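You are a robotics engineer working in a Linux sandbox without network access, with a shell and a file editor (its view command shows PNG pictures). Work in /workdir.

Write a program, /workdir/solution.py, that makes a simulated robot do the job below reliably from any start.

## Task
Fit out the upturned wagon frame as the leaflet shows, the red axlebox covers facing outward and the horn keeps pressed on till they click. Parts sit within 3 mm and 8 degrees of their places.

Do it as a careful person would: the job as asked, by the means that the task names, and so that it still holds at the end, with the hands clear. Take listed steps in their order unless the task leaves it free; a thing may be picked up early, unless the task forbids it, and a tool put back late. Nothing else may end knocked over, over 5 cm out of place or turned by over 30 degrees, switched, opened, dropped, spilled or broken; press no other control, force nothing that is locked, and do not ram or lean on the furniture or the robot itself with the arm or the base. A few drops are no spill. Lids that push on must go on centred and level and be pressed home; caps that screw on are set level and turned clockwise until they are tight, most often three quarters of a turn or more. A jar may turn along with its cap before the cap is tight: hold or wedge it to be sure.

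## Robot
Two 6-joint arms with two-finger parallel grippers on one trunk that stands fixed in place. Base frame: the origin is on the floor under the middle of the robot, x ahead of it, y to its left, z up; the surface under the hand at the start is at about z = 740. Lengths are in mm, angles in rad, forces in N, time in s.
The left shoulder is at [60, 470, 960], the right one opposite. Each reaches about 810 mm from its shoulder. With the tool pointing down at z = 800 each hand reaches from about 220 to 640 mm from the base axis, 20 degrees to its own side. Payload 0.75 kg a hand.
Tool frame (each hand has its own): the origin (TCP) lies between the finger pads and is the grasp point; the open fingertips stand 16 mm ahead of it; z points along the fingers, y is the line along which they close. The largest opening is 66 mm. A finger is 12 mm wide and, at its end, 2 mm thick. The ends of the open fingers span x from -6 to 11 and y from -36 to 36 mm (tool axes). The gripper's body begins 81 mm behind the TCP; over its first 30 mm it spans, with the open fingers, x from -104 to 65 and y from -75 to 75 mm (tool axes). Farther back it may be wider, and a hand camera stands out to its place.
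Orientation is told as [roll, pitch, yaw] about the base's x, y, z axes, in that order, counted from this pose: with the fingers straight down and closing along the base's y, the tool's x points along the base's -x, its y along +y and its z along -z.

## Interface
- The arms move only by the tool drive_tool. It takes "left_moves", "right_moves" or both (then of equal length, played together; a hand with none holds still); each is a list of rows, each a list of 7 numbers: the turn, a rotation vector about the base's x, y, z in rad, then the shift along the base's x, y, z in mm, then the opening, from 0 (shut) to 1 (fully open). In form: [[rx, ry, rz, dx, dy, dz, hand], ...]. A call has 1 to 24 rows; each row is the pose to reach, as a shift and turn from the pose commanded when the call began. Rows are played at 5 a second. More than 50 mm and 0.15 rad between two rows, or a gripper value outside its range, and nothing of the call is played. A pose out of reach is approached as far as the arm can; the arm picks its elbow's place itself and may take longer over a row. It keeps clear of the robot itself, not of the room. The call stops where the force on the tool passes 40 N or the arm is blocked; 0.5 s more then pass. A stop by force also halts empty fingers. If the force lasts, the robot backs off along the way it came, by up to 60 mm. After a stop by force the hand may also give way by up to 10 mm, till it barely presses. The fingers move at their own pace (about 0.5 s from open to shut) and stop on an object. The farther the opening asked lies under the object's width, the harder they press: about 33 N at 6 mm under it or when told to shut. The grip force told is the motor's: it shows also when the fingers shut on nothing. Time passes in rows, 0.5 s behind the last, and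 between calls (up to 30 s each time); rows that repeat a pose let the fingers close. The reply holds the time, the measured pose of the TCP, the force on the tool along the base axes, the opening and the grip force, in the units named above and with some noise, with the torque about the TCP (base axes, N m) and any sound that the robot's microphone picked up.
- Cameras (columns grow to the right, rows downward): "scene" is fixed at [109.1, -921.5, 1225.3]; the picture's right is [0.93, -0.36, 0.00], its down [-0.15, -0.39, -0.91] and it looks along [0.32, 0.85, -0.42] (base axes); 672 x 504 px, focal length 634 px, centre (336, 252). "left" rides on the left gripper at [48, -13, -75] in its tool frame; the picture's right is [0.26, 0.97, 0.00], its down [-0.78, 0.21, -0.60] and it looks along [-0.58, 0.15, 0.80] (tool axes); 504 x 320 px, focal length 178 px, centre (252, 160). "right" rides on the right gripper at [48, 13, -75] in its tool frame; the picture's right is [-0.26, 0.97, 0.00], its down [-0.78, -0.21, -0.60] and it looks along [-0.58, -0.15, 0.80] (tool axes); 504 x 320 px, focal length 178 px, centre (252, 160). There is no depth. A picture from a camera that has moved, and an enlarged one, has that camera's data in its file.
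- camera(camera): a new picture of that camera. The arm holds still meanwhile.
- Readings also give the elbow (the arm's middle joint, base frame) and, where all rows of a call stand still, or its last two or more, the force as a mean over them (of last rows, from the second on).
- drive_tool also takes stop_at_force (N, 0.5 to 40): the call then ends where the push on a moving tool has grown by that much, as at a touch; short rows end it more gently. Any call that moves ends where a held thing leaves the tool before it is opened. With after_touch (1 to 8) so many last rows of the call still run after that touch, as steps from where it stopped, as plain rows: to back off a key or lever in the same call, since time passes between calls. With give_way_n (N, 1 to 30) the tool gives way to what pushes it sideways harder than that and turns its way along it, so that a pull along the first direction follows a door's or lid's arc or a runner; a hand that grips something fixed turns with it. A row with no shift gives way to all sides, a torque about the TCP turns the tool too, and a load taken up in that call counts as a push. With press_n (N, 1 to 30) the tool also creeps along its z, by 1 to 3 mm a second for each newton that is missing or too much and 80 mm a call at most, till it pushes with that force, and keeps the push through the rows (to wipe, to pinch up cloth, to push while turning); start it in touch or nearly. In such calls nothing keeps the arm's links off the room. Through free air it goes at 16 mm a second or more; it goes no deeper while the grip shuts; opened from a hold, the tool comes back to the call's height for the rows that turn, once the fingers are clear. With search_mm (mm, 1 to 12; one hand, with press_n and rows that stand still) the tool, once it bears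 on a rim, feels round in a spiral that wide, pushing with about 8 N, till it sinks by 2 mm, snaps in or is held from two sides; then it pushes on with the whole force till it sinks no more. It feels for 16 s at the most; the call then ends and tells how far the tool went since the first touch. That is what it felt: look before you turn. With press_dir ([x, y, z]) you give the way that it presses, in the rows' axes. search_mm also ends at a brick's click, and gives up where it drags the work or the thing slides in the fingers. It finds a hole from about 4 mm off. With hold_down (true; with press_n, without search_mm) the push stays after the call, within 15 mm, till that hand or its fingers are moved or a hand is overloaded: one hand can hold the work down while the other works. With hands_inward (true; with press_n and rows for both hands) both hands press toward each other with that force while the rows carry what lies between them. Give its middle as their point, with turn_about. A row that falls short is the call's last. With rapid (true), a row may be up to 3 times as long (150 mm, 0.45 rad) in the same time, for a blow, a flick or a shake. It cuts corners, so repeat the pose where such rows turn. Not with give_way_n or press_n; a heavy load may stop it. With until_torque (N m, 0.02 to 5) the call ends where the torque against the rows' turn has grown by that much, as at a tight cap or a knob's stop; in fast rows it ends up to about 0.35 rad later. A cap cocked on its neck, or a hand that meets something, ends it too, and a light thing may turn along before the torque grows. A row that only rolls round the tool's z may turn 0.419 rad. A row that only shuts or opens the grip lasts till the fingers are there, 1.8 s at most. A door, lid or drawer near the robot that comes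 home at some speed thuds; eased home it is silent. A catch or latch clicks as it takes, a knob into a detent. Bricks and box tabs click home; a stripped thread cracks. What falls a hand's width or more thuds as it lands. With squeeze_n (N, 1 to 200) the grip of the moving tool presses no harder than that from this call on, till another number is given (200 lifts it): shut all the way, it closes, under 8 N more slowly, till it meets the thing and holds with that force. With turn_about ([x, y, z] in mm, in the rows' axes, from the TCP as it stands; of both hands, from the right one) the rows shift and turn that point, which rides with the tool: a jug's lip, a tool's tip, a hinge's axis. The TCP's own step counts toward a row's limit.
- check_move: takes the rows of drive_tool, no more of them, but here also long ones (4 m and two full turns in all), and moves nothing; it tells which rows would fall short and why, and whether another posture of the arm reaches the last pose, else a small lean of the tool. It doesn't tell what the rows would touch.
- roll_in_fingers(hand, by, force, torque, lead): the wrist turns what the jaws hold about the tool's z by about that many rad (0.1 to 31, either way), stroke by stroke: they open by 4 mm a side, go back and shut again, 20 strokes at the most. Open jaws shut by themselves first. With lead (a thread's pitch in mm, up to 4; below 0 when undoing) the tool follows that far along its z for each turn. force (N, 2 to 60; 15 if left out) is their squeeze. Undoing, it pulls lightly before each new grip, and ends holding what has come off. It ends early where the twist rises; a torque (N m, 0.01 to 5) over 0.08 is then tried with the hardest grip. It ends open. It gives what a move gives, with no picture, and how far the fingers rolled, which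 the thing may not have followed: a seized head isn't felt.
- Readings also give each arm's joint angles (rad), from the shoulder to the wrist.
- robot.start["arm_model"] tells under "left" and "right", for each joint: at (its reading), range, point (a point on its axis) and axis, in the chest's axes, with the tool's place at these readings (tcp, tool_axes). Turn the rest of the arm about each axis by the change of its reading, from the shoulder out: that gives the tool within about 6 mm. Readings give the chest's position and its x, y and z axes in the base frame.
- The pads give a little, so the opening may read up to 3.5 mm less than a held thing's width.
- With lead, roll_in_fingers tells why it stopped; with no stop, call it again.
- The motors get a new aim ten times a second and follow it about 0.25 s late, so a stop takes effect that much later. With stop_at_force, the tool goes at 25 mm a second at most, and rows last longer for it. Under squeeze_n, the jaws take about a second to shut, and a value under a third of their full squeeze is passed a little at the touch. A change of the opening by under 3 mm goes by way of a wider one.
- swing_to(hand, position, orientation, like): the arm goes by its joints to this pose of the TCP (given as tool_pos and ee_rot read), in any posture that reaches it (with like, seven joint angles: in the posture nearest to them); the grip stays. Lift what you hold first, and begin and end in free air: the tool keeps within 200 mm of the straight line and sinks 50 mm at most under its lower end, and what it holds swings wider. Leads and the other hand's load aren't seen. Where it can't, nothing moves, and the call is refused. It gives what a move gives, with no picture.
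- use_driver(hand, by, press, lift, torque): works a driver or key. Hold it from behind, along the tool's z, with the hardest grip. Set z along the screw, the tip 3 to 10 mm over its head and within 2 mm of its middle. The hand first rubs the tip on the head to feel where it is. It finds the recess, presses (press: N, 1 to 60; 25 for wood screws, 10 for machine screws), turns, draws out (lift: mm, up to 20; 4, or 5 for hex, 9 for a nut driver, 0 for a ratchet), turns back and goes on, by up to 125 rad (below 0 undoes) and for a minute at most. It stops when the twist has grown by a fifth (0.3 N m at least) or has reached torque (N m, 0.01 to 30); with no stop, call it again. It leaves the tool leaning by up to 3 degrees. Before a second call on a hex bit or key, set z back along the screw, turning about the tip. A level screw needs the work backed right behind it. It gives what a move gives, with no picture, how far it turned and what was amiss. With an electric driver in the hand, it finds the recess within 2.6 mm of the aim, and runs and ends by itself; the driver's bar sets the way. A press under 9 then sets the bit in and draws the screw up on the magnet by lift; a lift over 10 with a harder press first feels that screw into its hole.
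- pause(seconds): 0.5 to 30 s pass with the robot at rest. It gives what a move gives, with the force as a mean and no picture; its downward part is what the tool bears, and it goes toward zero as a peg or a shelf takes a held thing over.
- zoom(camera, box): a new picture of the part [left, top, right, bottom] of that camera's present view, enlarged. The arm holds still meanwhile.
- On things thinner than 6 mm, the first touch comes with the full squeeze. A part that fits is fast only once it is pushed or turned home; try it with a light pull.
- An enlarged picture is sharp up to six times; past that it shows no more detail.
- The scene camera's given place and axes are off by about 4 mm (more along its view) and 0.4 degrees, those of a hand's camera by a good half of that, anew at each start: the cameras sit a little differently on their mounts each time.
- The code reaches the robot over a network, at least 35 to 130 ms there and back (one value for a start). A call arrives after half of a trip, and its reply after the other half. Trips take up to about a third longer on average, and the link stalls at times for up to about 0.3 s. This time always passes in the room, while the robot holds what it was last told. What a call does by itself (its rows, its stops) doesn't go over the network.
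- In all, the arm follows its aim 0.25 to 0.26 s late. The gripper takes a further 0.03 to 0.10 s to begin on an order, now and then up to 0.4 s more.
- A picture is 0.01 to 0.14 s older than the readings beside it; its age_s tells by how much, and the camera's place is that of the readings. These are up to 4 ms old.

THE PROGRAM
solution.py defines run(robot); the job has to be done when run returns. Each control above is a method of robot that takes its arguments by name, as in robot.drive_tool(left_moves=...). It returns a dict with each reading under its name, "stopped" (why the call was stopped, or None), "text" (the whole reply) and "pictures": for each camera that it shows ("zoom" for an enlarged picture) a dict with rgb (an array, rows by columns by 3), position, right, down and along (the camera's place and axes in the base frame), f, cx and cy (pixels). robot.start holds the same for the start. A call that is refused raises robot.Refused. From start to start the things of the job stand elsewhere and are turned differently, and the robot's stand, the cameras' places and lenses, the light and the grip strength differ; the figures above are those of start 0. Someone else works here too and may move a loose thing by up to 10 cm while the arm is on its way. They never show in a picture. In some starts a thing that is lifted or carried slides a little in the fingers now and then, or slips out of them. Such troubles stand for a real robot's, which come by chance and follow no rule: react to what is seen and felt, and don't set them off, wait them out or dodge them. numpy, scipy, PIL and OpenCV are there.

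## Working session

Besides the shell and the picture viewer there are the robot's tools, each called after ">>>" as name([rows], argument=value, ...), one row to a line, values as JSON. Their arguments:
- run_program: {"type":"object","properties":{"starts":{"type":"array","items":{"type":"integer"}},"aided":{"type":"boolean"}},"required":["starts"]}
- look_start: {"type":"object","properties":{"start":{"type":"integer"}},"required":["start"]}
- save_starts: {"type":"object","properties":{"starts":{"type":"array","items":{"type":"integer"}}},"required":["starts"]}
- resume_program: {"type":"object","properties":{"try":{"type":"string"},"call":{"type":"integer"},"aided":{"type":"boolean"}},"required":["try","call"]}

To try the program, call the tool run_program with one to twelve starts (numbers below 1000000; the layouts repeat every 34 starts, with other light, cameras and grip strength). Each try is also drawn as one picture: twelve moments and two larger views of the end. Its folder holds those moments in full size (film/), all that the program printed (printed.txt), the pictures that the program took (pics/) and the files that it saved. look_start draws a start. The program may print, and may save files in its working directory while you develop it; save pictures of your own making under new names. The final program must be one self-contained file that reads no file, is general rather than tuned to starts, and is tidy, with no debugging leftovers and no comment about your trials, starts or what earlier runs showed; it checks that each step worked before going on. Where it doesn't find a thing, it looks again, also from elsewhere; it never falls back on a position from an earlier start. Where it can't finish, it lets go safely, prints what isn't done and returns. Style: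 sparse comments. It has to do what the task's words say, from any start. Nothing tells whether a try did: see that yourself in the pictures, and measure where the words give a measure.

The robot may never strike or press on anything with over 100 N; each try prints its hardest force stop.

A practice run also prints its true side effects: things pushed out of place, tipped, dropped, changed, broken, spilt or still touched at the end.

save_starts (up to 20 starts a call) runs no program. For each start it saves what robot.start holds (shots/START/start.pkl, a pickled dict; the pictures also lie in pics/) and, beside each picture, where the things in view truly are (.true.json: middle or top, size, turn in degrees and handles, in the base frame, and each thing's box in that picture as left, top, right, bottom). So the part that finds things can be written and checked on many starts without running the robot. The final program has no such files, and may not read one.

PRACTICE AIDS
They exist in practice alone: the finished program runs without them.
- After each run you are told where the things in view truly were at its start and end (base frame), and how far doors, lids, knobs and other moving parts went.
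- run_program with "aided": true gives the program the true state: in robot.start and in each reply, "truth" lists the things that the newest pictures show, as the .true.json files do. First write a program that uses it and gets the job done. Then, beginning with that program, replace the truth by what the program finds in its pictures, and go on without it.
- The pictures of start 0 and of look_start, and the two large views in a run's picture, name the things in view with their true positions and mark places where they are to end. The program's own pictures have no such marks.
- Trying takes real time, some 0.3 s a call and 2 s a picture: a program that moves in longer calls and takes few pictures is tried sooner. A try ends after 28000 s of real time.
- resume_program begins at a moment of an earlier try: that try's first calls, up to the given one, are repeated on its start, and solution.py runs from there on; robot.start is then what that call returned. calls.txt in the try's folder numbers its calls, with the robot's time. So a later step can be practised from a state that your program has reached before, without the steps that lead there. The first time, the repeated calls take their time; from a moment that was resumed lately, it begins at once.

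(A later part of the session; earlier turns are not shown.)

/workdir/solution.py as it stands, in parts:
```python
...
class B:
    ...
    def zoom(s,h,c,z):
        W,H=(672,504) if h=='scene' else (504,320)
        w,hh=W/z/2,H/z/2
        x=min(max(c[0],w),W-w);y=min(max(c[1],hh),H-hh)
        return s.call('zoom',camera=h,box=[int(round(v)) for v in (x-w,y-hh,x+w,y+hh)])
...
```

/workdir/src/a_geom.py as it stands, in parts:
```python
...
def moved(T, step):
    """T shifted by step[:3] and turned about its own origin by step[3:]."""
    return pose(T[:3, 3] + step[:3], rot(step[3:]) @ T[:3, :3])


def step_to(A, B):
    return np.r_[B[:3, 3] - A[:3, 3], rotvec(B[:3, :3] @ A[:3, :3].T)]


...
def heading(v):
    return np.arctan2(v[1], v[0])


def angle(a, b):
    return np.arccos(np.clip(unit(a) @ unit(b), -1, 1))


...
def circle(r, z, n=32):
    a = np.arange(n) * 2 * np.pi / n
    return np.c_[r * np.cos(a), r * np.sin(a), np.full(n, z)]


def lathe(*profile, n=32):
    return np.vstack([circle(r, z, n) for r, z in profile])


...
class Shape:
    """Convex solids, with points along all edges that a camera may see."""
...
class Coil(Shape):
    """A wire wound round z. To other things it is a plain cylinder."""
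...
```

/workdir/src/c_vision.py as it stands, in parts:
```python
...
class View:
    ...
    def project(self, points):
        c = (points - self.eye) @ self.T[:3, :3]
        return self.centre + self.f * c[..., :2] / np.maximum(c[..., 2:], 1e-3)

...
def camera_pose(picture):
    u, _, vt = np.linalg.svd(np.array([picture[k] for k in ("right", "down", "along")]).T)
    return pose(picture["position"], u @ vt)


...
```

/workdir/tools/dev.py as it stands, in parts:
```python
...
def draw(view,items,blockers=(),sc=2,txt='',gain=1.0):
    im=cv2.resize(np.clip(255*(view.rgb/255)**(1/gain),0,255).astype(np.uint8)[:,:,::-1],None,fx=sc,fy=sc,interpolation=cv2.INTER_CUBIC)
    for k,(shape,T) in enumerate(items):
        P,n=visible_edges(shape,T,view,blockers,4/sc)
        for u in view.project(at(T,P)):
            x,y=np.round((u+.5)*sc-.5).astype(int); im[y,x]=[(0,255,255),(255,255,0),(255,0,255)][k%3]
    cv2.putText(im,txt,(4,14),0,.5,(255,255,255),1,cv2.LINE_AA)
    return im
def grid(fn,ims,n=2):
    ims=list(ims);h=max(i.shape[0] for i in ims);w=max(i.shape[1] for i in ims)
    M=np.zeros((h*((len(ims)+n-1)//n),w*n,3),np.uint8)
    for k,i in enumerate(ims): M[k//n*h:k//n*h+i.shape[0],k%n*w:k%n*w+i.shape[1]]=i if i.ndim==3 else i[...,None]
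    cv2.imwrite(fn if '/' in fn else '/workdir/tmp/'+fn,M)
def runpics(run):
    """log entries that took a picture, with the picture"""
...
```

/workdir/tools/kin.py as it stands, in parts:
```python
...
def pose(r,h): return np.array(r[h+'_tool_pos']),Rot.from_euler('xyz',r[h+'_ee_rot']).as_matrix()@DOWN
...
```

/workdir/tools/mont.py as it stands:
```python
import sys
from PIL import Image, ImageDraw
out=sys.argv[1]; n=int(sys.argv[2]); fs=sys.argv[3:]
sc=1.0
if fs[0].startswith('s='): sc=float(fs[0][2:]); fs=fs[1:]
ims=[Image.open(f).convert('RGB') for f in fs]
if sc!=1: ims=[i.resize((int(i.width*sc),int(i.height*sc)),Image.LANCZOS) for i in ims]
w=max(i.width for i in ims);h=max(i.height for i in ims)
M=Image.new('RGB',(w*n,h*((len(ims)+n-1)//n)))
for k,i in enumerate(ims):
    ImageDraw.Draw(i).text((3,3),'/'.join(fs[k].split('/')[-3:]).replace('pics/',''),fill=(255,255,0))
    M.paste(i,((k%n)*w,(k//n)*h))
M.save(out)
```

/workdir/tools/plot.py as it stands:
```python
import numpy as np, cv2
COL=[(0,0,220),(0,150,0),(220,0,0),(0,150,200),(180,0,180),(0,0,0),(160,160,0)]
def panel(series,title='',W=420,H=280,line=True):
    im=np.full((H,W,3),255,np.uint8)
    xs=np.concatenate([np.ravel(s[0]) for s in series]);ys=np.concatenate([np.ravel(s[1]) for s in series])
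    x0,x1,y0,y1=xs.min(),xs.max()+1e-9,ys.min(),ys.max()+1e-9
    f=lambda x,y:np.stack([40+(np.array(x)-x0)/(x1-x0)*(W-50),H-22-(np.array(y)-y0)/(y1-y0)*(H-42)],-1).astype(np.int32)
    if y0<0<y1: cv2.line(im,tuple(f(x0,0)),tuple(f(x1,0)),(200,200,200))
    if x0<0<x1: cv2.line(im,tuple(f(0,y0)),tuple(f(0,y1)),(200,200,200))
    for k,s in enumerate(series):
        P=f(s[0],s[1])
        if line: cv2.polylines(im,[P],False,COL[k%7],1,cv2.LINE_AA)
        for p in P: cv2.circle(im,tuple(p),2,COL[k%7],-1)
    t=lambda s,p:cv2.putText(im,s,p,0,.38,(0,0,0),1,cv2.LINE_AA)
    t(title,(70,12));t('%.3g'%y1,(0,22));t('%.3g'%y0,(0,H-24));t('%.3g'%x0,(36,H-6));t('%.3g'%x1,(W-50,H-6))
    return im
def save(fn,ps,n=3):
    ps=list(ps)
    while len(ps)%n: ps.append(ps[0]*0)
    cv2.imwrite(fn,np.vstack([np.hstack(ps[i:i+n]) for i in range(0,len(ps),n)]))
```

View /workdir/tmp/a.png

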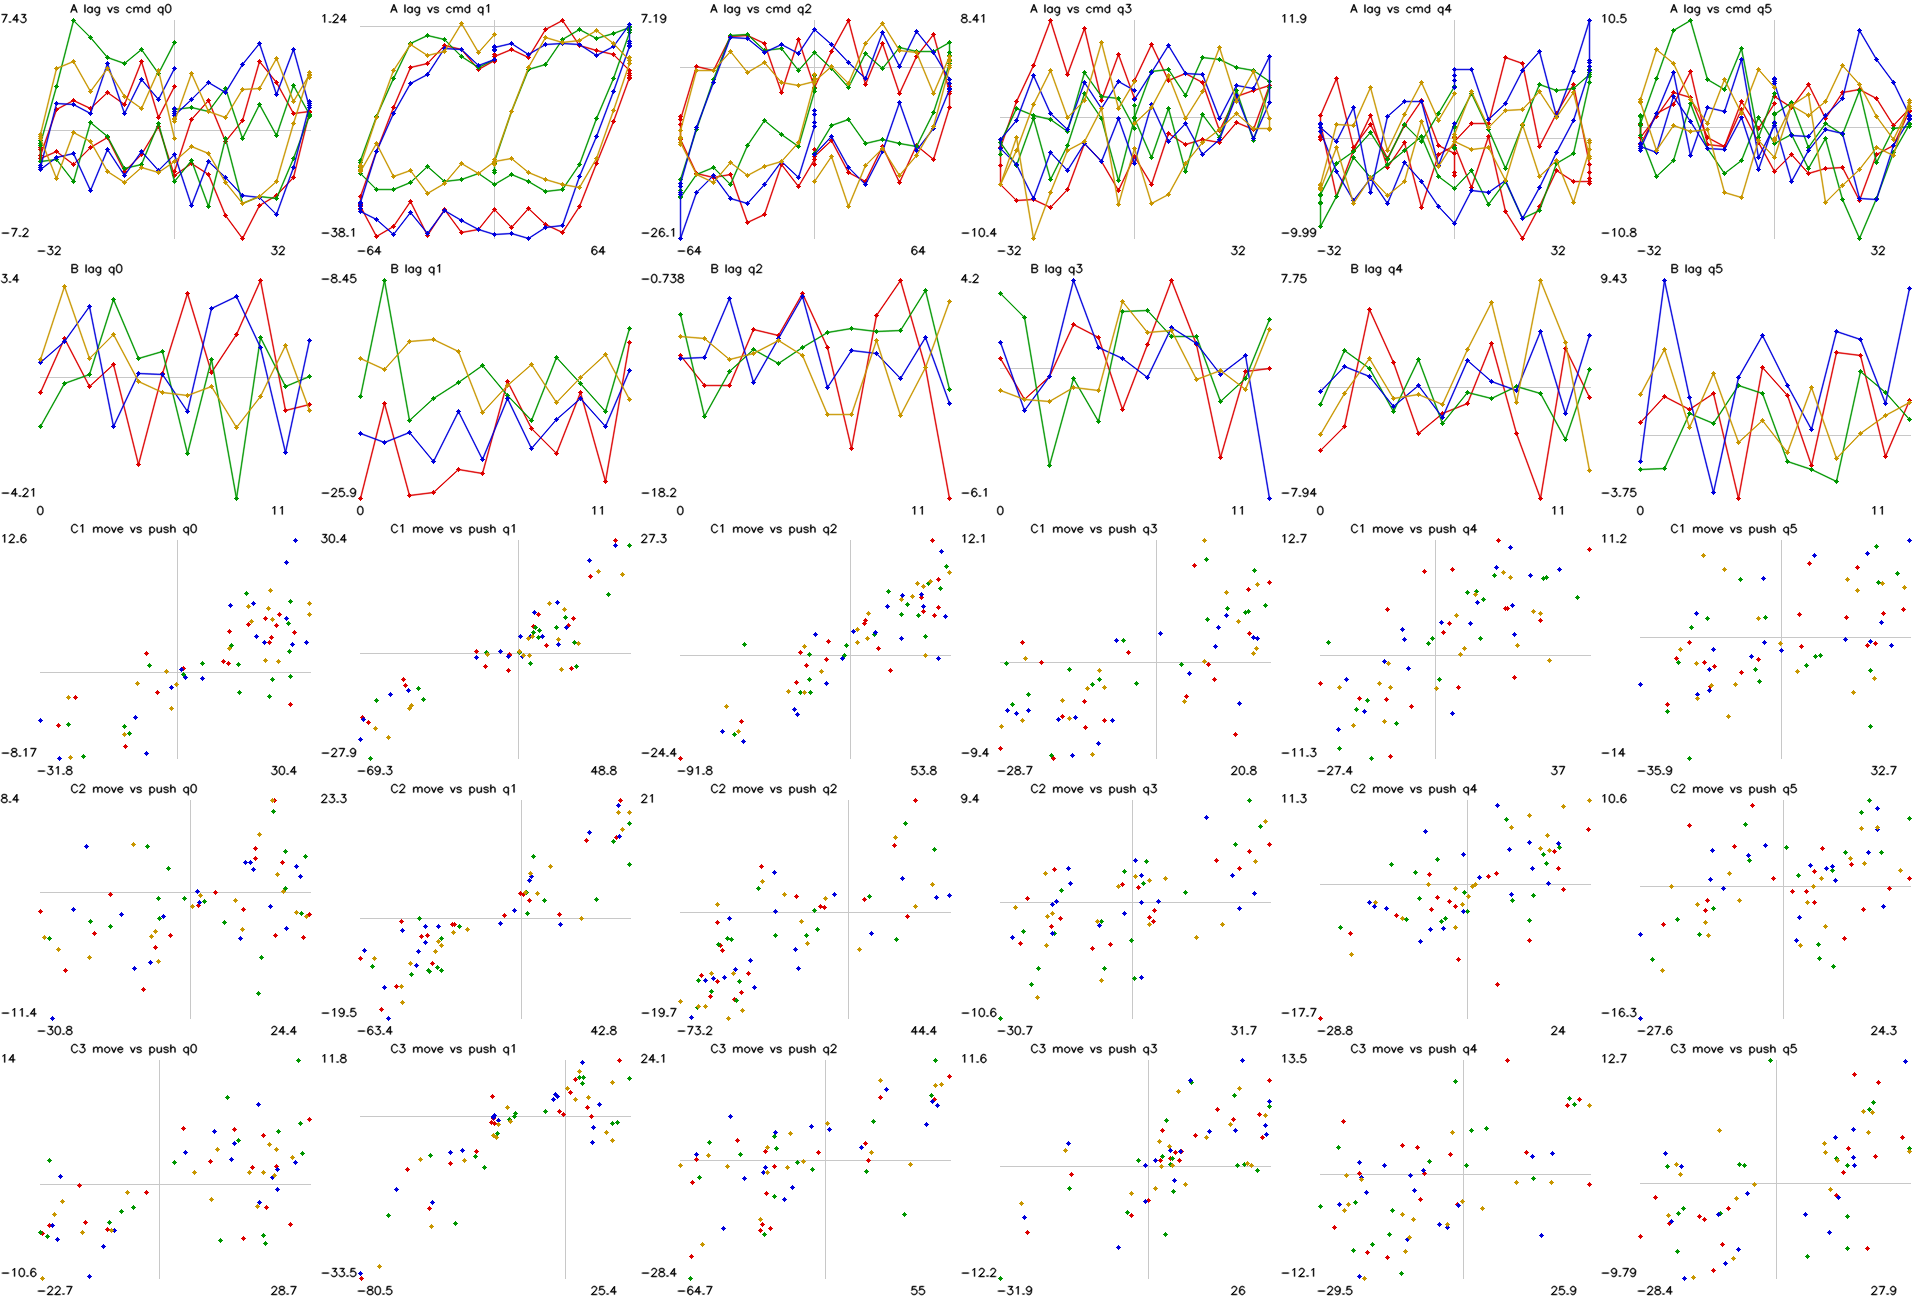

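```bash
cd /workdir
cat > src/b_parts.py <<'E'
# ---------------------------------------------------------------- the kit and the gripper, in mm

SIGNS = list(itertools.product((1, -1), repeat=2))
AXLE, SIDE, END = 65.0, 66.0, 125.0


def frame_shape():
    solids = [(box((-END, END), (-78, 78), (0, 6)), "wood"), (lathe((20.4, 6), (20.4, 15)), "grey")]
    loops = [(circle(16.4, 15.01), Z)]
    for s in (1, -1):
        solids += [(box((s * 113, s * END), (-78, 78), (6, 34)), "red"),
                   (box((-113, 113), (s * 59, s * 73), (6, 22)), "grey"),
                   (box((s * 24, s * 30), (-59, 59), (6, 15)), "grey"),
                   (box((s * END, s * 142), (-2, 2), (8, 22)), "black")]
    for s, t in SIGNS:
        seat = np.array([s * AXLE, t * SIDE, 0])
        solids.append((lathe((3.7, 22), (3.7, 28.8), (2.5, 30), n=20) + seat, "steel"))
        loops += [(circle(r, 0)[:, [2, 0, 1]] + [s * (END + 0.05), t * 44, 20], s * X) for r in (5.7, 9.2)]
        for k in (1, -1):
            horn = [box((k * 10.4, k * 18), (-2, 2), (22, 65.5)), box((k * 11.6, k * 16.8), (-0.8, 0.8), (68,))]
            stay = [box((k * 18, k * 36.1), (-1.55, 1.55), (22,)), box((k * 18,), (-1.55, 1.55), (52,))]
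            solids += [(np.vstack(horn) + seat, "grey"), (np.vstack(stay) + seat, "grey")]
    return Shape(solids, loops, spacing=1.0)


def axlebox_shape():
    solids = [(box((-3.35, 3.35), (-8, 8), (-10, -1.2)), "bronze"),
              (box((-5.55, 5.55), (6.2, 8), (-1.2, 10)), "bronze"),
              (lathe((6.4, 8), (6.4, 9.6), (5.7, 10.6))[:, [0, 2, 1]] + Z, "red")]
    for s in (1, -1):
        cheek = [box((s * 3.35, s * 10), (-8, 8), (-10, 6.4)), box((s * 5.55, s * 10), (-8, 8), (10,))]
        solids.append((np.vstack(cheek), "bronze"))
    for s, t in SIGNS:
        lip = [box((s * 10, s * 13.5), (t * 2.45, t * 8), (-7.5, 10)), box((s * 10, s * 13.5), (t * 3.9, t * 8), (-10,))]
        solids.append((np.vstack(lip), "bronze"))
    return Shape(solids)


def wheelset_shape():
    solids, loops = [(lathe((6, -41.7), (6, 41.7)), "steel")], []
    for s in (1, -1):
        solids += [(lathe((31.3, s * 41.7), (31.3, s * 43.2), n=64), "steel"),
                   (lathe((29.2, s * 43.2), (28.4, s * 50.4), n=64), "wheel"),
                   (lathe((6, s * 50.4), (6, s * 56.4)), "steel"),
                   (lathe((2.9, s * 56.4), (2.9, s * 70.8), n=20), "steel")]
        loops += [(circle(24.8, s * 41.69, 64), -s * Z), (circle(24.8, s * 50.41, 64), s * Z)]
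    return Shape(solids, loops, spacing=1.0)


def finger_shape(side):
    def section(x, y, z):
        return box(x, np.array(y) * side, (z,))

    tip, neck = section((-2.77, 7.29), (0, 1.46), 16), section((-22.42, 17.65), (5.5, 26.1), -38)
    bulge = [section((-25, 25.5), (6, 28), -43), section((-30, 29), (7, 29), -52), section((-26, 24), (8, 29), -63)]
    return Shape([(np.vstack([tip, neck]), "black"), (np.vstack([neck, *bulge]), "black"),
                  (box((-22, 22), (8 * side, 29 * side), (-80, -63)), "black")], spacing=0.7)


FRAME = frame_shape()
SHAPES = {
    "buffer": Shape([(lathe((2.7, -27.5), (4, -26.2), (4, -12)), "steel"), (lathe((12, -12), (12, -10)), "black"),
                     (lathe((8.25, -10), (7.6, 10)), "black"), (lathe((5, 10), (5, 17.4)), "steel"),
                     (lathe((12, 17.4), (12, 19.5)), "steel")]),
    "cylinder": Shape([(lathe((14.5, -16), (16, -14.5), (16, 9), n=48), "black"),
                       (lathe((17.4, 9), (17.4, 11), n=48), "black"),
                       (lathe((15, 11), (15, 15), (2.5, 18)), "black"), (lathe((2.5, 18), (2.5, 26), n=20), "steel")]),
    "spring": Coil(5.14, 0.77, (0, 1, 5, 6), (-8.2, -7.4, 7.4, 8.2)),
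    "axlebox": axlebox_shape(),
    "wheelset": wheelset_shape(),
    "keep": Shape([(box((-22, 22), (-6, 6), (-6, 6)), "black")]
                  + [(lathe((3.1, 6), (3.1, 7.2), (2.4, 8.1), n=6) + s * 14.4 * X, "steel") for s in (1, -1)]),
}
FINGERS = {side: finger_shape(side) for side in (1, -1)}
PALM = Shape([(box((-33, 33), (-76, 76), (-110, -79)), "black"), (box((-40, 26), (-28, 28), (-215, -110)), "black"),
              (box((33, 66), (-27, 27), (-98, -72)), "black"), (box((-114, -40), (-23, 23), (-150, -100)), "black")],
             spacing=4.0)


def places(kind):
    """Where the parts of a kind end, in the frame's axes."""
    if kind == "buffer":
        return [pose((s * (END + 12), t * 44, 20), rot(s * 90 * DEG * Y)) for s, t in SIGNS]
    if kind == "cylinder":
        return [pose((0, 0, 22))]
    if kind == "wheelset":
        return [pose((s * AXLE, 0, 51.7), rot(90 * DEG * X)) for s in (1, -1)]
    height = {"spring": 31, "axlebox": 50, "keep": 67}[kind]
    return [pose((s * AXLE, t * SIDE, height), rot((t < 0) * np.pi * Z)) for s, t in SIGNS]


def fingers_at(T, width):
    return [(shape, T @ pose(side * width / 2 * Y)) for side, shape in FINGERS.items()]


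E
cat > src/d_arm.py <<'E'
# ---------------------------------------------------------------- arms

DOWN = np.diag([-1.0, 1.0, -1.0])
OPEN = 66.0


class Trouble(Exception):
    """A step did not work out; the scene has to be looked at anew."""


def about_z(a):
    c, s = np.cos(a), np.sin(a)
    return np.array([[c, -s, 0], [s, c, 0], [0, 0, 1]])


def about_y(a):
    c, s = np.cos(a), np.sin(a)
    return np.array([[c, 0, s], [0, 1, 0], [-s, 0, c]])


class Arm:
    """One arm. Poses are true ones: the readings corrected by the joints' offsets."""

    LOW = np.array([-2.9, -1.7, 0.0, -2.9, 0.3, -2.9])
    HIGH = np.array([2.9, 1.17, 3.0, 2.9, 2.1, 2.9])

    def __init__(self, robot, name):
        self.robot, self.name = robot, name
        self.side = 1 if name == "left" else -1
        model = robot.start["arm_model"][name]
        joints = np.array([model["point"][i] for i in (1, 3, 5)] + [model["tcp"]])
        self.shoulder = joints[0] + np.round(robot.start["chest position"])
        self.upper, self.fore, self.hand = norm(np.diff(joints, axis=0), axis=1)
        self.crank = model["at"][3] - angle(joints[1] - joints[0], joints[2] - joints[1])
        self.offsets = np.zeros(6)
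        self.opening = OPEN
        self.note(robot.start)
        self.aim = self.q.copy()
        self.synced = False
        self.lens = robot.start["pictures"][name]
        self.mount = inv(self.T) @ camera_pose(self.lens)

    def forward(self, q):
        R = about_z(q[0])
        p = self.shoulder + R @ about_y(q[1] + self.crank)[:, 2] * self.upper
        R = R @ about_y(q[1] + q[2])
        p = p + R[:, 2] * self.fore
        R = R @ about_z(q[3]) @ about_y(q[4]) @ about_z(q[5])
        return pose(p + R[:, 2] * self.hand, R)

    def wrist(self, T):
        return T[:3, 3] - T[:3, 2] * self.hand - self.shoulder

    def joints(self, T):
        w = self.wrist(T)
        bend = np.arccos(np.clip((w @ w - self.upper ** 2 - self.fore ** 2) / (2 * self.upper * self.fore), -1, 1))
        lift = (np.arctan2(norm(w[:2]), w[2])
                - np.arctan2(self.fore * np.sin(bend), self.upper + self.fore * np.cos(bend)))
        M = (about_z(heading(w)) @ about_y(lift + bend)).T @ T[:3, :3]
        return np.array([heading(w), lift - self.crank, bend + self.crank,
                         heading(M[:, 2]), np.arccos(np.clip(M[2, 2], -1, 1)), np.arctan2(M[2, 1], -M[2, 0])])

    def reaches(self, T, spare=0.0):
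        if norm(self.wrist(T)) > self.upper + self.fore - 10 - spare:
            return False
        q = self.joints(T) - self.offsets
        margin = spare * np.array([0, 0.003, 0, 0.01, 0.005, 0.01])
        return bool(((q > self.LOW + margin) & (q < self.HIGH - margin)).all())

    @property
    def T(self):
        return self.forward(self.q + self.offsets)

    def note(self, reply):
        R = Rotation.from_euler("xyz", reply[self.name + "_ee_rot"]).as_matrix() @ DOWN
        self.q = self.joints(pose(reply[self.name + "_tool_pos"], R))
        self.width = reply[self.name + "_gripper_width"]
        self.force = np.array(reply[self.name + "_ft_force"])
        self.reply = reply

    def slack(self, q):
        """How far each joint sags under the arm's weight, and how far friction holds it back."""
        elbow = self.upper * np.sin(q[1] + self.crank)
        wrist = self.fore * np.sin(q[1] + q[2])
        tool = self.hand * (about_y(q[1] + q[2]) @ about_z(q[3]) @ about_y(q[4]))[0, 2]
        sag = np.array([0, 4.6e-5 * elbow + 2.6e-5 * wrist + 0.9e-5 * tool, 2.5e-5 * wrist + 0.9e-5 * tool, 0, 0, 0])
        return sag, np.abs(sag) * 0.8 + [0.002, 0.002, 0.003, 0.002, 0.002, 0.002]

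    def play(self, aims, **options):
        """Sends the joints through these aims."""
        if not self.synced:
            self.sync()
        for first in range(0, len(aims), 24):
            start = self.forward(self.aim)
            steps = [step_to(start, self.forward(q)) for q in aims[first:first + 24]]
            rows = [[*s[3:].tolist(), *s[:3].tolist(), float(self.opening / OPEN)] for s in steps]
            self.note(self.robot.drive_tool(**{self.name + "_moves": rows}, **options))
            self.aim = aims[first + len(rows) - 1]
            if self.reply["stopped"]:
                self.synced = False
                raise Trouble(f"{self.name} arm stopped: {self.reply['stopped']}")

    def sync(self):
        """Makes the commanded pose a known one, as it is not after a stop."""
        self.aim = self.q - self.slack(self.q)[0]
        T = self.forward(self.aim)
        turn = Rotation.from_matrix(T[:3, :3] @ DOWN).as_euler("xyz")
        self.note(self.robot.swing_to(hand=self.name, position=T[:3, 3].tolist(), orientation=turn.tolist()))
        self.synced = True

    def follow(self, path, hold=0, **options):
        """Goes through these poses, one to a row, leading each joint by its friction."""
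        aims, before = [], self.q
        for T in path:
            q = self.joints(T) - self.offsets
            sag, friction = self.slack(q)
            aims.append(q - sag + friction * np.clip((q - before) / 0.0005, -1, 1))
            before = q
        self.play(aims + aims[-1:] * hold, **options)

    def line(self, goal, mm=20.0, degrees=5.0, hold=0, **options):
        start = self.T
        step = step_to(start, goal)
        n = int(max(norm(step[:3]) / mm, norm(step[3:]) / (degrees * DEG))) + 1
        self.follow([moved(start, step * (i + 1) / n) for i in range(n)], hold, **options)

    def settle(self, goal, mm=0.4, tries=6):
        """Creeps up on the goal against the joints' friction."""
        target = self.joints(goal) - self.offsets
        for _ in range(tries):
            miss = step_to(self.T, goal)
            if norm(miss[:3] * [1, 1, 0.6]) < mm and norm(miss[3:]) < 0.02 * mm:
                return True
            sag, friction = self.slack(self.q)
            error = target - self.q
            way = np.sign(error)
            lead = self.aim + sag - self.q
            lead = np.where(lead * way > 0.6 * friction, lead, 0.75 * friction * way)
            close = np.abs(error) < mm * np.array([0.0008, 0.001, 0.001, 0.002, 0.002, 0.008])
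            rest = self.q + np.clip(self.aim + sag - self.q, -0.6 * friction, 0.6 * friction)
            self.play([np.where(close, rest, target + lead) - sag])
        return False

    def jaws(self, opening, rows=2, **options):
        self.opening = min(opening, OPEN)
        if not self.synced:
            self.sync()
        self.play([self.aim] * rows, **options)

    def camera(self, T=None):
        """The hand camera's geometry with the tool at T."""
        return View(self.lens, (self.T if T is None else T) @ self.mount)

    def look(self, target=None, zoom=1.0):
        """A picture, enlarged about the target."""
        if target is None:
            picture = self.robot.camera(camera=self.name)["pictures"][self.name]
        else:
            picture = enlarged(self.robot, self.name, self.camera(), target, zoom)
        return View(picture, self.T @ self.mount)

    def blockers(self, grow=0.5):
        return [(shape, T, grow) for shape, T in fingers_at(self.T, self.width)]


def enlarged(robot, name, view, target, zoom):
    half = view.size / zoom / 2
    middle = np.clip(view.project(target), half, view.size - half)
    corners = np.round(np.r_[middle - half, middle + half]).astype(int)
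    return robot.zoom(camera=name, box=corners.tolist())["pictures"]["zoom"]


E
cd tools; python3 - <<'E'
from dev import *
import kin
L,E=runpics('005_start13')
ims=[]
for h,d in(('right',[.94,.37,1.51,.08,-.22,-.27]),('left',[1.18,-1.8,-4.63,.22,-.29,.29])):
  for e in [e for e in E if e['tag']=='fing' and e['args']['camera']==h and e['name']=='camera'][0:4:3]:
    Tr=pose(*kin.pose(e['last'],h));v=View(e['pic'],inv(Tr)@camera_pose(e['pic']))
    ims.append(draw(v,fingers_at(pose(d[:3],rot(np.array(d[3:])*DEG)),e['last'][h+'_gripper_width']),sc=1.3,gain=1.6))
grid('a.png',ims,2)
class R: start=pickle.load(open('../shots/0/start.pkl','rb'))
a=Arm(R,'right');print(a.upper,a.fore,a.hand,a.crank)
for z in(760,800,860):
  print(z,[(t,max([r for r in range(300,800,2) if a.reaches(pose((60+r,-470,z),rot(-Y*t*DEG)@DOWN))])) for t in(0,10,20,30,40,50,60)])
E
```

```text
305.89882314255476 299.9797659843077 199.81811729670562 0.19588315691812563Traceback (most recent call last):
  File "<stdin>", line 13, in <module>
ValueError: max() iterable argument is empty
```

View /workdir/tmp/a.png

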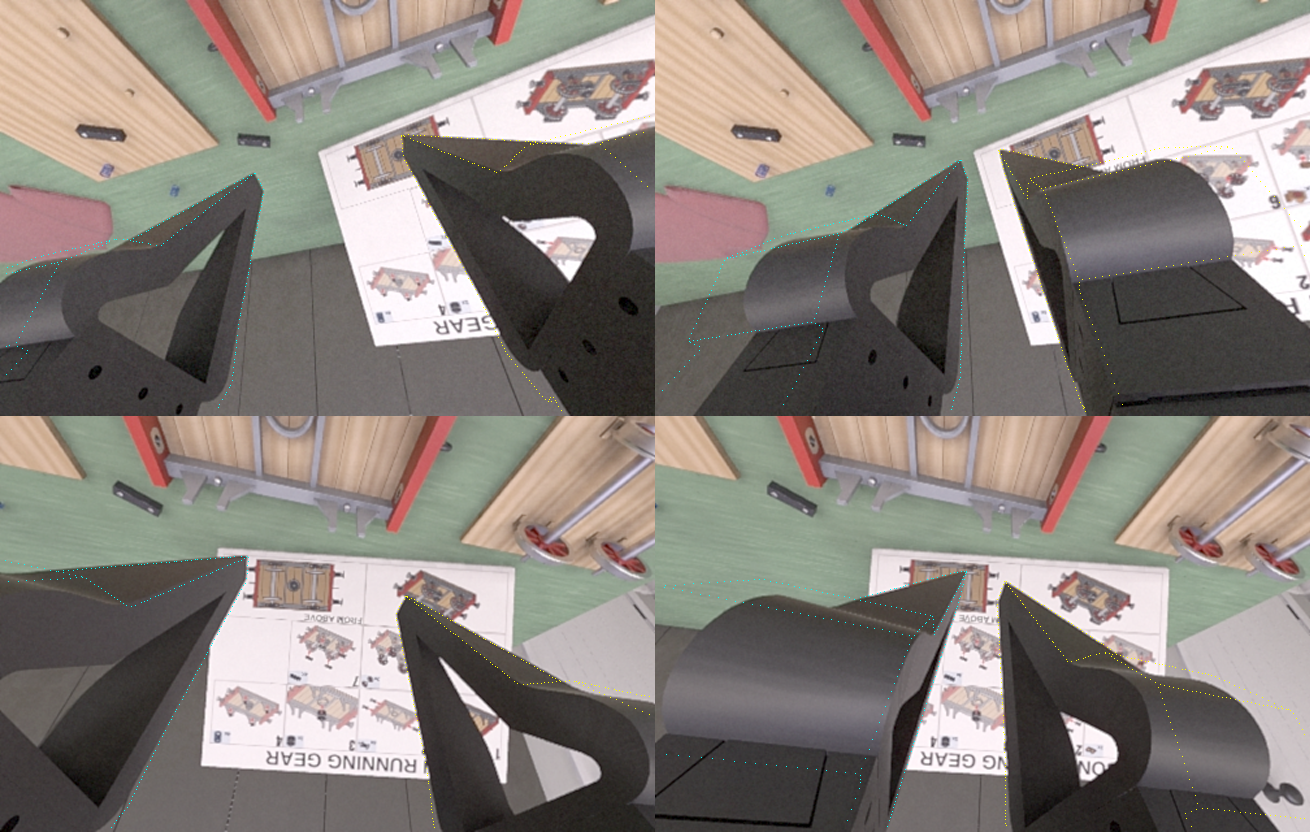

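```bash
cd /workdir && ls -la . src tools exp runs && cat src/a_geom.py
```

```text
.:
total 52
drwxr-xr-x 10 agent agent 4096 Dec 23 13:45 .
drwxr-xr-x 22 root  root  4096 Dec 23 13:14 ..
drwxr-xr-x  2 agent agent 4096 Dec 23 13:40 exp
drwxr-xr-x  2 agent agent 4096 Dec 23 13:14 pics
drwxr-xr-x 11 agent agent 4096 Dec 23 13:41 runs
drwxr-xr-x 19 agent agent 4096 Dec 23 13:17 shots
-rw-r--r--  1 agent agent 4893 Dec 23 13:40 solution.py
drwxr-xr-x  2 agent agent 4096 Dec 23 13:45 src
drwxr-xr-x  3 agent agent 4096 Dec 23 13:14 start0
drwxr-xr-x  2 agent agent 4096 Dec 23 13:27 tmp
drwxr-xr-x  2 agent agent 4096 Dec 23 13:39 tools

exp:
total 28
drwxr-xr-x  2 agent agent 4096 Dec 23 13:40 .
drwxr-xr-x 10 agent agent 4096 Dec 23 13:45 ..
-rw-r--r--  1 agent agent 2172 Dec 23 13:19 base.py
-rw-r--r--  1 agent agent  889 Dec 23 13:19 e1.py
-rw-r--r--  1 agent agent 1706 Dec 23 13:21 e2.py
-rw-r--r--  1 agent agent 2395 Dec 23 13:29 e3.py
-rw-r--r--  1 agent agent 1480 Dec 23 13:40 e4.py

runs:
total 44
drwxr-xr-x 11 agent agent 4096 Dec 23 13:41 .
drwxr-xr-x 10 agent agent 4096 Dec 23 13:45 ..
drwxr-xr-x  4 agent agent 4096 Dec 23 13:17 002_start0
drwxr-xr-x  4 agent agent 4096 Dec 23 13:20 003_start0
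drwxr-xr-x  4 agent agent 4096 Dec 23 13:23 004_start2
drwxr-xr-x  4 agent agent 4096 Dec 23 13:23 004_start5
drwxr-xr-x  4 agent agent 4096 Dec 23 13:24 004_start8
drwxr-xr-x  4 agent agent 4096 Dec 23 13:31 005_start13
drwxr-xr-x  4 agent agent 4096 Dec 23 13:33 005_start8
drwxr-xr-x  4 agent agent 4096 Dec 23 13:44 006_start1
drwxr-xr-x  4 agent agent 4096 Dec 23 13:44 006_start6

src:
total 40
drwxr-xr-x  2 agent agent 4096 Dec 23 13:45 .
drwxr-xr-x 10 agent agent 4096 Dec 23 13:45 ..
-rw-r--r--  1 agent agent 7849 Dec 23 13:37 a_geom.py
-rw-r--r--  1 agent agent 4862 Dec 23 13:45 b_parts.py
-rw-r--r--  1 agent agent 5167 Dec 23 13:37 c_vision.py
-rw-r--r--  1 agent agent 7464 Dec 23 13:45 d_arm.py

tools:
total 60
drwxr-xr-x  2 agent agent 4096 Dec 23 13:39 .
drwxr-xr-x 10 agent agent 4096 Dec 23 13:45 ..
-rw-r--r--  1 agent agent 1883 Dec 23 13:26 cal1.py
-rw-r--r--  1 agent agent 1322 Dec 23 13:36 cal2.py
-rw-r--r--  1 agent agent 4310 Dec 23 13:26 dev.py
-rw-r--r--  1 agent agent 1241 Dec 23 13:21 kin.py
-rw-r--r--  1 agent agent 2201 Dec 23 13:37 m2.py
-rw-r--r--  1 agent agent 1431 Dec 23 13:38 m3.py
-rw-r--r--  1 agent agent 2780 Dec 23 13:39 m4.py
-rw-r--r--  1 agent agent 1109 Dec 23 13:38 m_fing.py
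-rw-r--r--  1 agent agent 2520 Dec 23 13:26 m_frame.py
-rw-r--r--  1 agent agent 3313 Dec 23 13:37 m_parts.py
-rw-r--r--  1 agent agent  577 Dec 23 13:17 mont.py
-rw-r--r--  1 agent agent 1158 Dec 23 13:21 plot.py
import itertools

import cv2
import numpy as np
from scipy import ndimage
from scipy.optimize import least_squares
from scipy.spatial import ConvexHull
from scipy.spatial.transform import Rotation

# ---------------------------------------------------------------- poses

X, Y, Z = np.eye(3)
DEG = np.pi / 180
norm = np.linalg.norm


def unit(v):
    return v / np.maximum(norm(v, axis=-1, keepdims=True), 1e-12)


def rot(vector):
    return cv2.Rodrigues(np.asarray(vector, float))[0]


def rotvec(R):
    return Rotation.from_matrix(R).as_rotvec()


def pose(p=(0, 0, 0), R=np.eye(3)):
    T = np.eye(4)
    T[:3, :3], T[:3, 3] = R, p
    return T


def inv(T):
    return pose(-T[:3, :3].T @ T[:3, 3], T[:3, :3].T)


def at(T, points):
    return np.asarray(points, float) @ T[:3, :3].T + T[:3, 3]


def shifted(T, by):
    return pose(T[:3, 3] + by, T[:3, :3])


def moved(T, step):
    """T shifted by step[:3] and turned about its own origin by step[3:]."""
    return pose(T[:3, 3] + step[:3], rot(step[3:]) @ T[:3, :3])


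def step_to(A, B):
    return np.r_[B[:3, 3] - A[:3, 3], rotvec(B[:3, :3] @ A[:3, :3].T)]


def wrap(a):
    return (a + np.pi) % (2 * np.pi) - np.pi


def heading(v):
    return np.arctan2(v[1], v[0])


def angle(a, b):
    return np.arccos(np.clip(unit(a) @ unit(b), -1, 1))


# ---------------------------------------------------------------- shapes

def box(x, y, z):
    return np.array(list(itertools.product(x, y, z)), float)


def circle(r, z, n=32):
    a = np.arange(n) * 2 * np.pi / n
    return np.c_[r * np.cos(a), r * np.sin(a), np.full(n, z)]


def lathe(*profile, n=32):
    return np.vstack([circle(r, z, n) for r, z in profile])


class Solid:
    """The convex hull of some points."""

    def __init__(self, points, paint):
        hull = ConvexHull(points)
        self.paint = paint
        self.corners = points[hull.vertices]
        self.low, self.high = points.min(0), points.max(0)
        self.planes = hull.equations[np.unique(np.round(hull.equations, 4) + 0.0, axis=0, return_index=True)[1]]
        self.edges = []
        for i, (corners, neighbours) in enumerate(zip(hull.simplices, hull.neighbors)):
            for k, j in enumerate(neighbours):
                n1, n2 = hull.equations[[i, j], :3]
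                if i < j and n1 @ n2 < 0.99999:
                    self.edges.append((*points[np.delete(corners, k)], n1, n2))

    def distance(self, points):
        return (points @ self.planes[:, :3].T + self.planes[:, 3]).max(1)

    def entry(self, eye, rays, grow=0.0):
        """Where along each ray the solid begins, in ray lengths; inf for a miss."""
        out = np.full(len(rays), np.inf)
        safe = np.where(np.abs(rays) < 1e-9, 1e-9, rays)
        a, b = (self.low - grow - eye) / safe, (self.high + grow - eye) / safe
        near = np.flatnonzero(np.minimum(a, b).max(1) <= np.maximum(a, b).min(1))
        if len(near):
            speed = rays[near] @ self.planes[:, :3].T
            speed[np.abs(speed) < 1e-9] = 1e-9
            t = (grow - self.planes[:, 3] - self.planes[:, :3] @ eye) / speed
            first = np.where(speed < 0, t, -np.inf).max(1)
            last = np.where(speed > 0, t, np.inf).min(1)
            out[near] = np.where((first < last) & (last > 0), first, np.inf)
        return out


class Shape:
    """Convex solids, with points along all edges that a camera may see."""

    def __init__(self, solids, loops=(), spacing=0.5):
        self.solids = [Solid(np.asarray(points, float), paint) for points, paint in solids]
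        self.corners = np.vstack([s.corners for s in self.solids])
        self.hull = self.corners[ConvexHull(self.corners).vertices]
        edges = [(*e, k) for k, s in enumerate(self.solids) for e in s.edges]
        edges += [(a, b, n, n, -1) for loop, n in loops for a, b in zip(loop, np.roll(loop, 1, 0))]
        a, b, n1, n2, owner = (np.array(column) for column in zip(*edges))
        count = np.ceil(norm(b - a, axis=1) / spacing).astype(int)
        e = np.repeat(np.arange(len(a)), count)
        part = np.concatenate([(np.arange(n) + 0.5) / n for n in count])
        P, along = a[e] + (b - a)[e] * part[:, None], unit(b - a)[e]
        keep = (owner[e] < 0) | ~self._seams(P, along, n1[e], n2[e], owner[e])
        e = e[keep]
        self.P, self.along, self.n1, self.n2, self.owner = P[keep], along[keep], n1[e], n2[e], owner[e]
        self.length = (norm(b - a, axis=1) / count)[e]
        self.round = ((self.n1 * self.n2).sum(1) > 0.94) & (self.owner >= 0)
        self.rank = np.arange(len(e)) * 0.618034 % 1

    def _seams(self, P, along, n1, n2, owner):
        """Edge points that are buried, or where a face runs on flush in the same paint."""
        seam = np.zeros(len(P), bool)
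        paints = np.array([s.paint for s in self.solids])[owner]
        for k, solid in enumerate(self.solids):
            near = np.flatnonzero((owner != k) & ((P > solid.low - 0.1) & (P < solid.high + 0.1)).all(1))
            seam[near] |= solid.distance(P[near] + 0.02 * unit(n1[near] + n2[near])) < 0
            for n, other in ((n1[near], n2[near]), (n2[near], n1[near])):
                on = np.cross(n, along[near])
                beyond = P[near] + 0.05 * on * np.sign((on * other).sum(1))[:, None]
                flush = (solid.distance(beyond - 0.01 * n) < 0) & (solid.distance(beyond + 0.01 * n) > 0)
                seam[near] |= flush & (paints[near] == solid.paint)
        return seam

    def outline(self, eye):
        """Edge points turned toward the eye: indices and places."""
        to_eye = eye - self.P
        f1, f2 = (to_eye * self.n1).sum(1) > 0, (to_eye * self.n2).sum(1) > 0
        i = np.flatnonzero(np.where(self.round, f1 != f2, f1 | f2))
        return i, self.P[i]

    def hides(self, eye, points, grow=-0.03):
        rays = points - eye
        limit = 1 - 0.1 / norm(rays, axis=1)
        hidden = np.zeros(len(points), bool)
        for solid in self.solids:
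            hidden |= solid.entry(eye, rays, grow) < limit
        return hidden

    hides_own = hides

    def distance(self, points, reach=30.0):
        out = np.full(len(points), reach)
        for solid in self.solids:
            gap = norm(np.maximum(0, np.maximum(solid.low - points, points - solid.high)), axis=1)
            near = np.flatnonzero(gap < np.maximum(out, 1e-6))
            if len(near):
                d = solid.distance(points[near])
                out[near] = np.minimum(out[near], np.where(gap[near] > 0, np.maximum(d, gap[near]), d))
        return out


class Coil(Shape):
    """A wire wound round z. To other things it is a plain cylinder."""

    def __init__(self, radius, wire, turns, heights):
        self.wire = wire
        ends = (heights[0] - wire, heights[-1] + wire)
        self.solids = [Solid(lathe((radius, ends[0]), (radius + wire, ends[0] + 2 * wire),
                                   (radius + wire, ends[1] - 2 * wire), (radius, ends[1]), n=16), "blue")]
        self.corners = self.hull = self.solids[0].corners
        t = np.linspace(turns[0], turns[-1], 400)
        self.line = np.c_[radius * np.cos(2 * np.pi * t), radius * np.sin(2 * np.pi * t), np.interp(t, turns, heights)]
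        step = np.tile(np.gradient(self.line, axis=0), (2, 1))
        self.along, self.length = unit(step), norm(step, axis=1)
        self.rank = np.arange(len(step)) * 0.618034 % 1

    def outline(self, eye):
        side = self.wire * unit(np.cross(self.along[:len(self.line)], self.line - eye))
        return np.arange(len(self.along)), np.vstack([self.line + side, self.line - side])

    def hides_own(self, eye, points):
        wire = self.line - eye
        t = unit(points - eye) @ wire.T
        within = (wire ** 2).sum(1) - t ** 2 < self.wire ** 2
        return (within & (t < norm(points - eye, axis=1)[:, None] - self.wire)).any(1)
```

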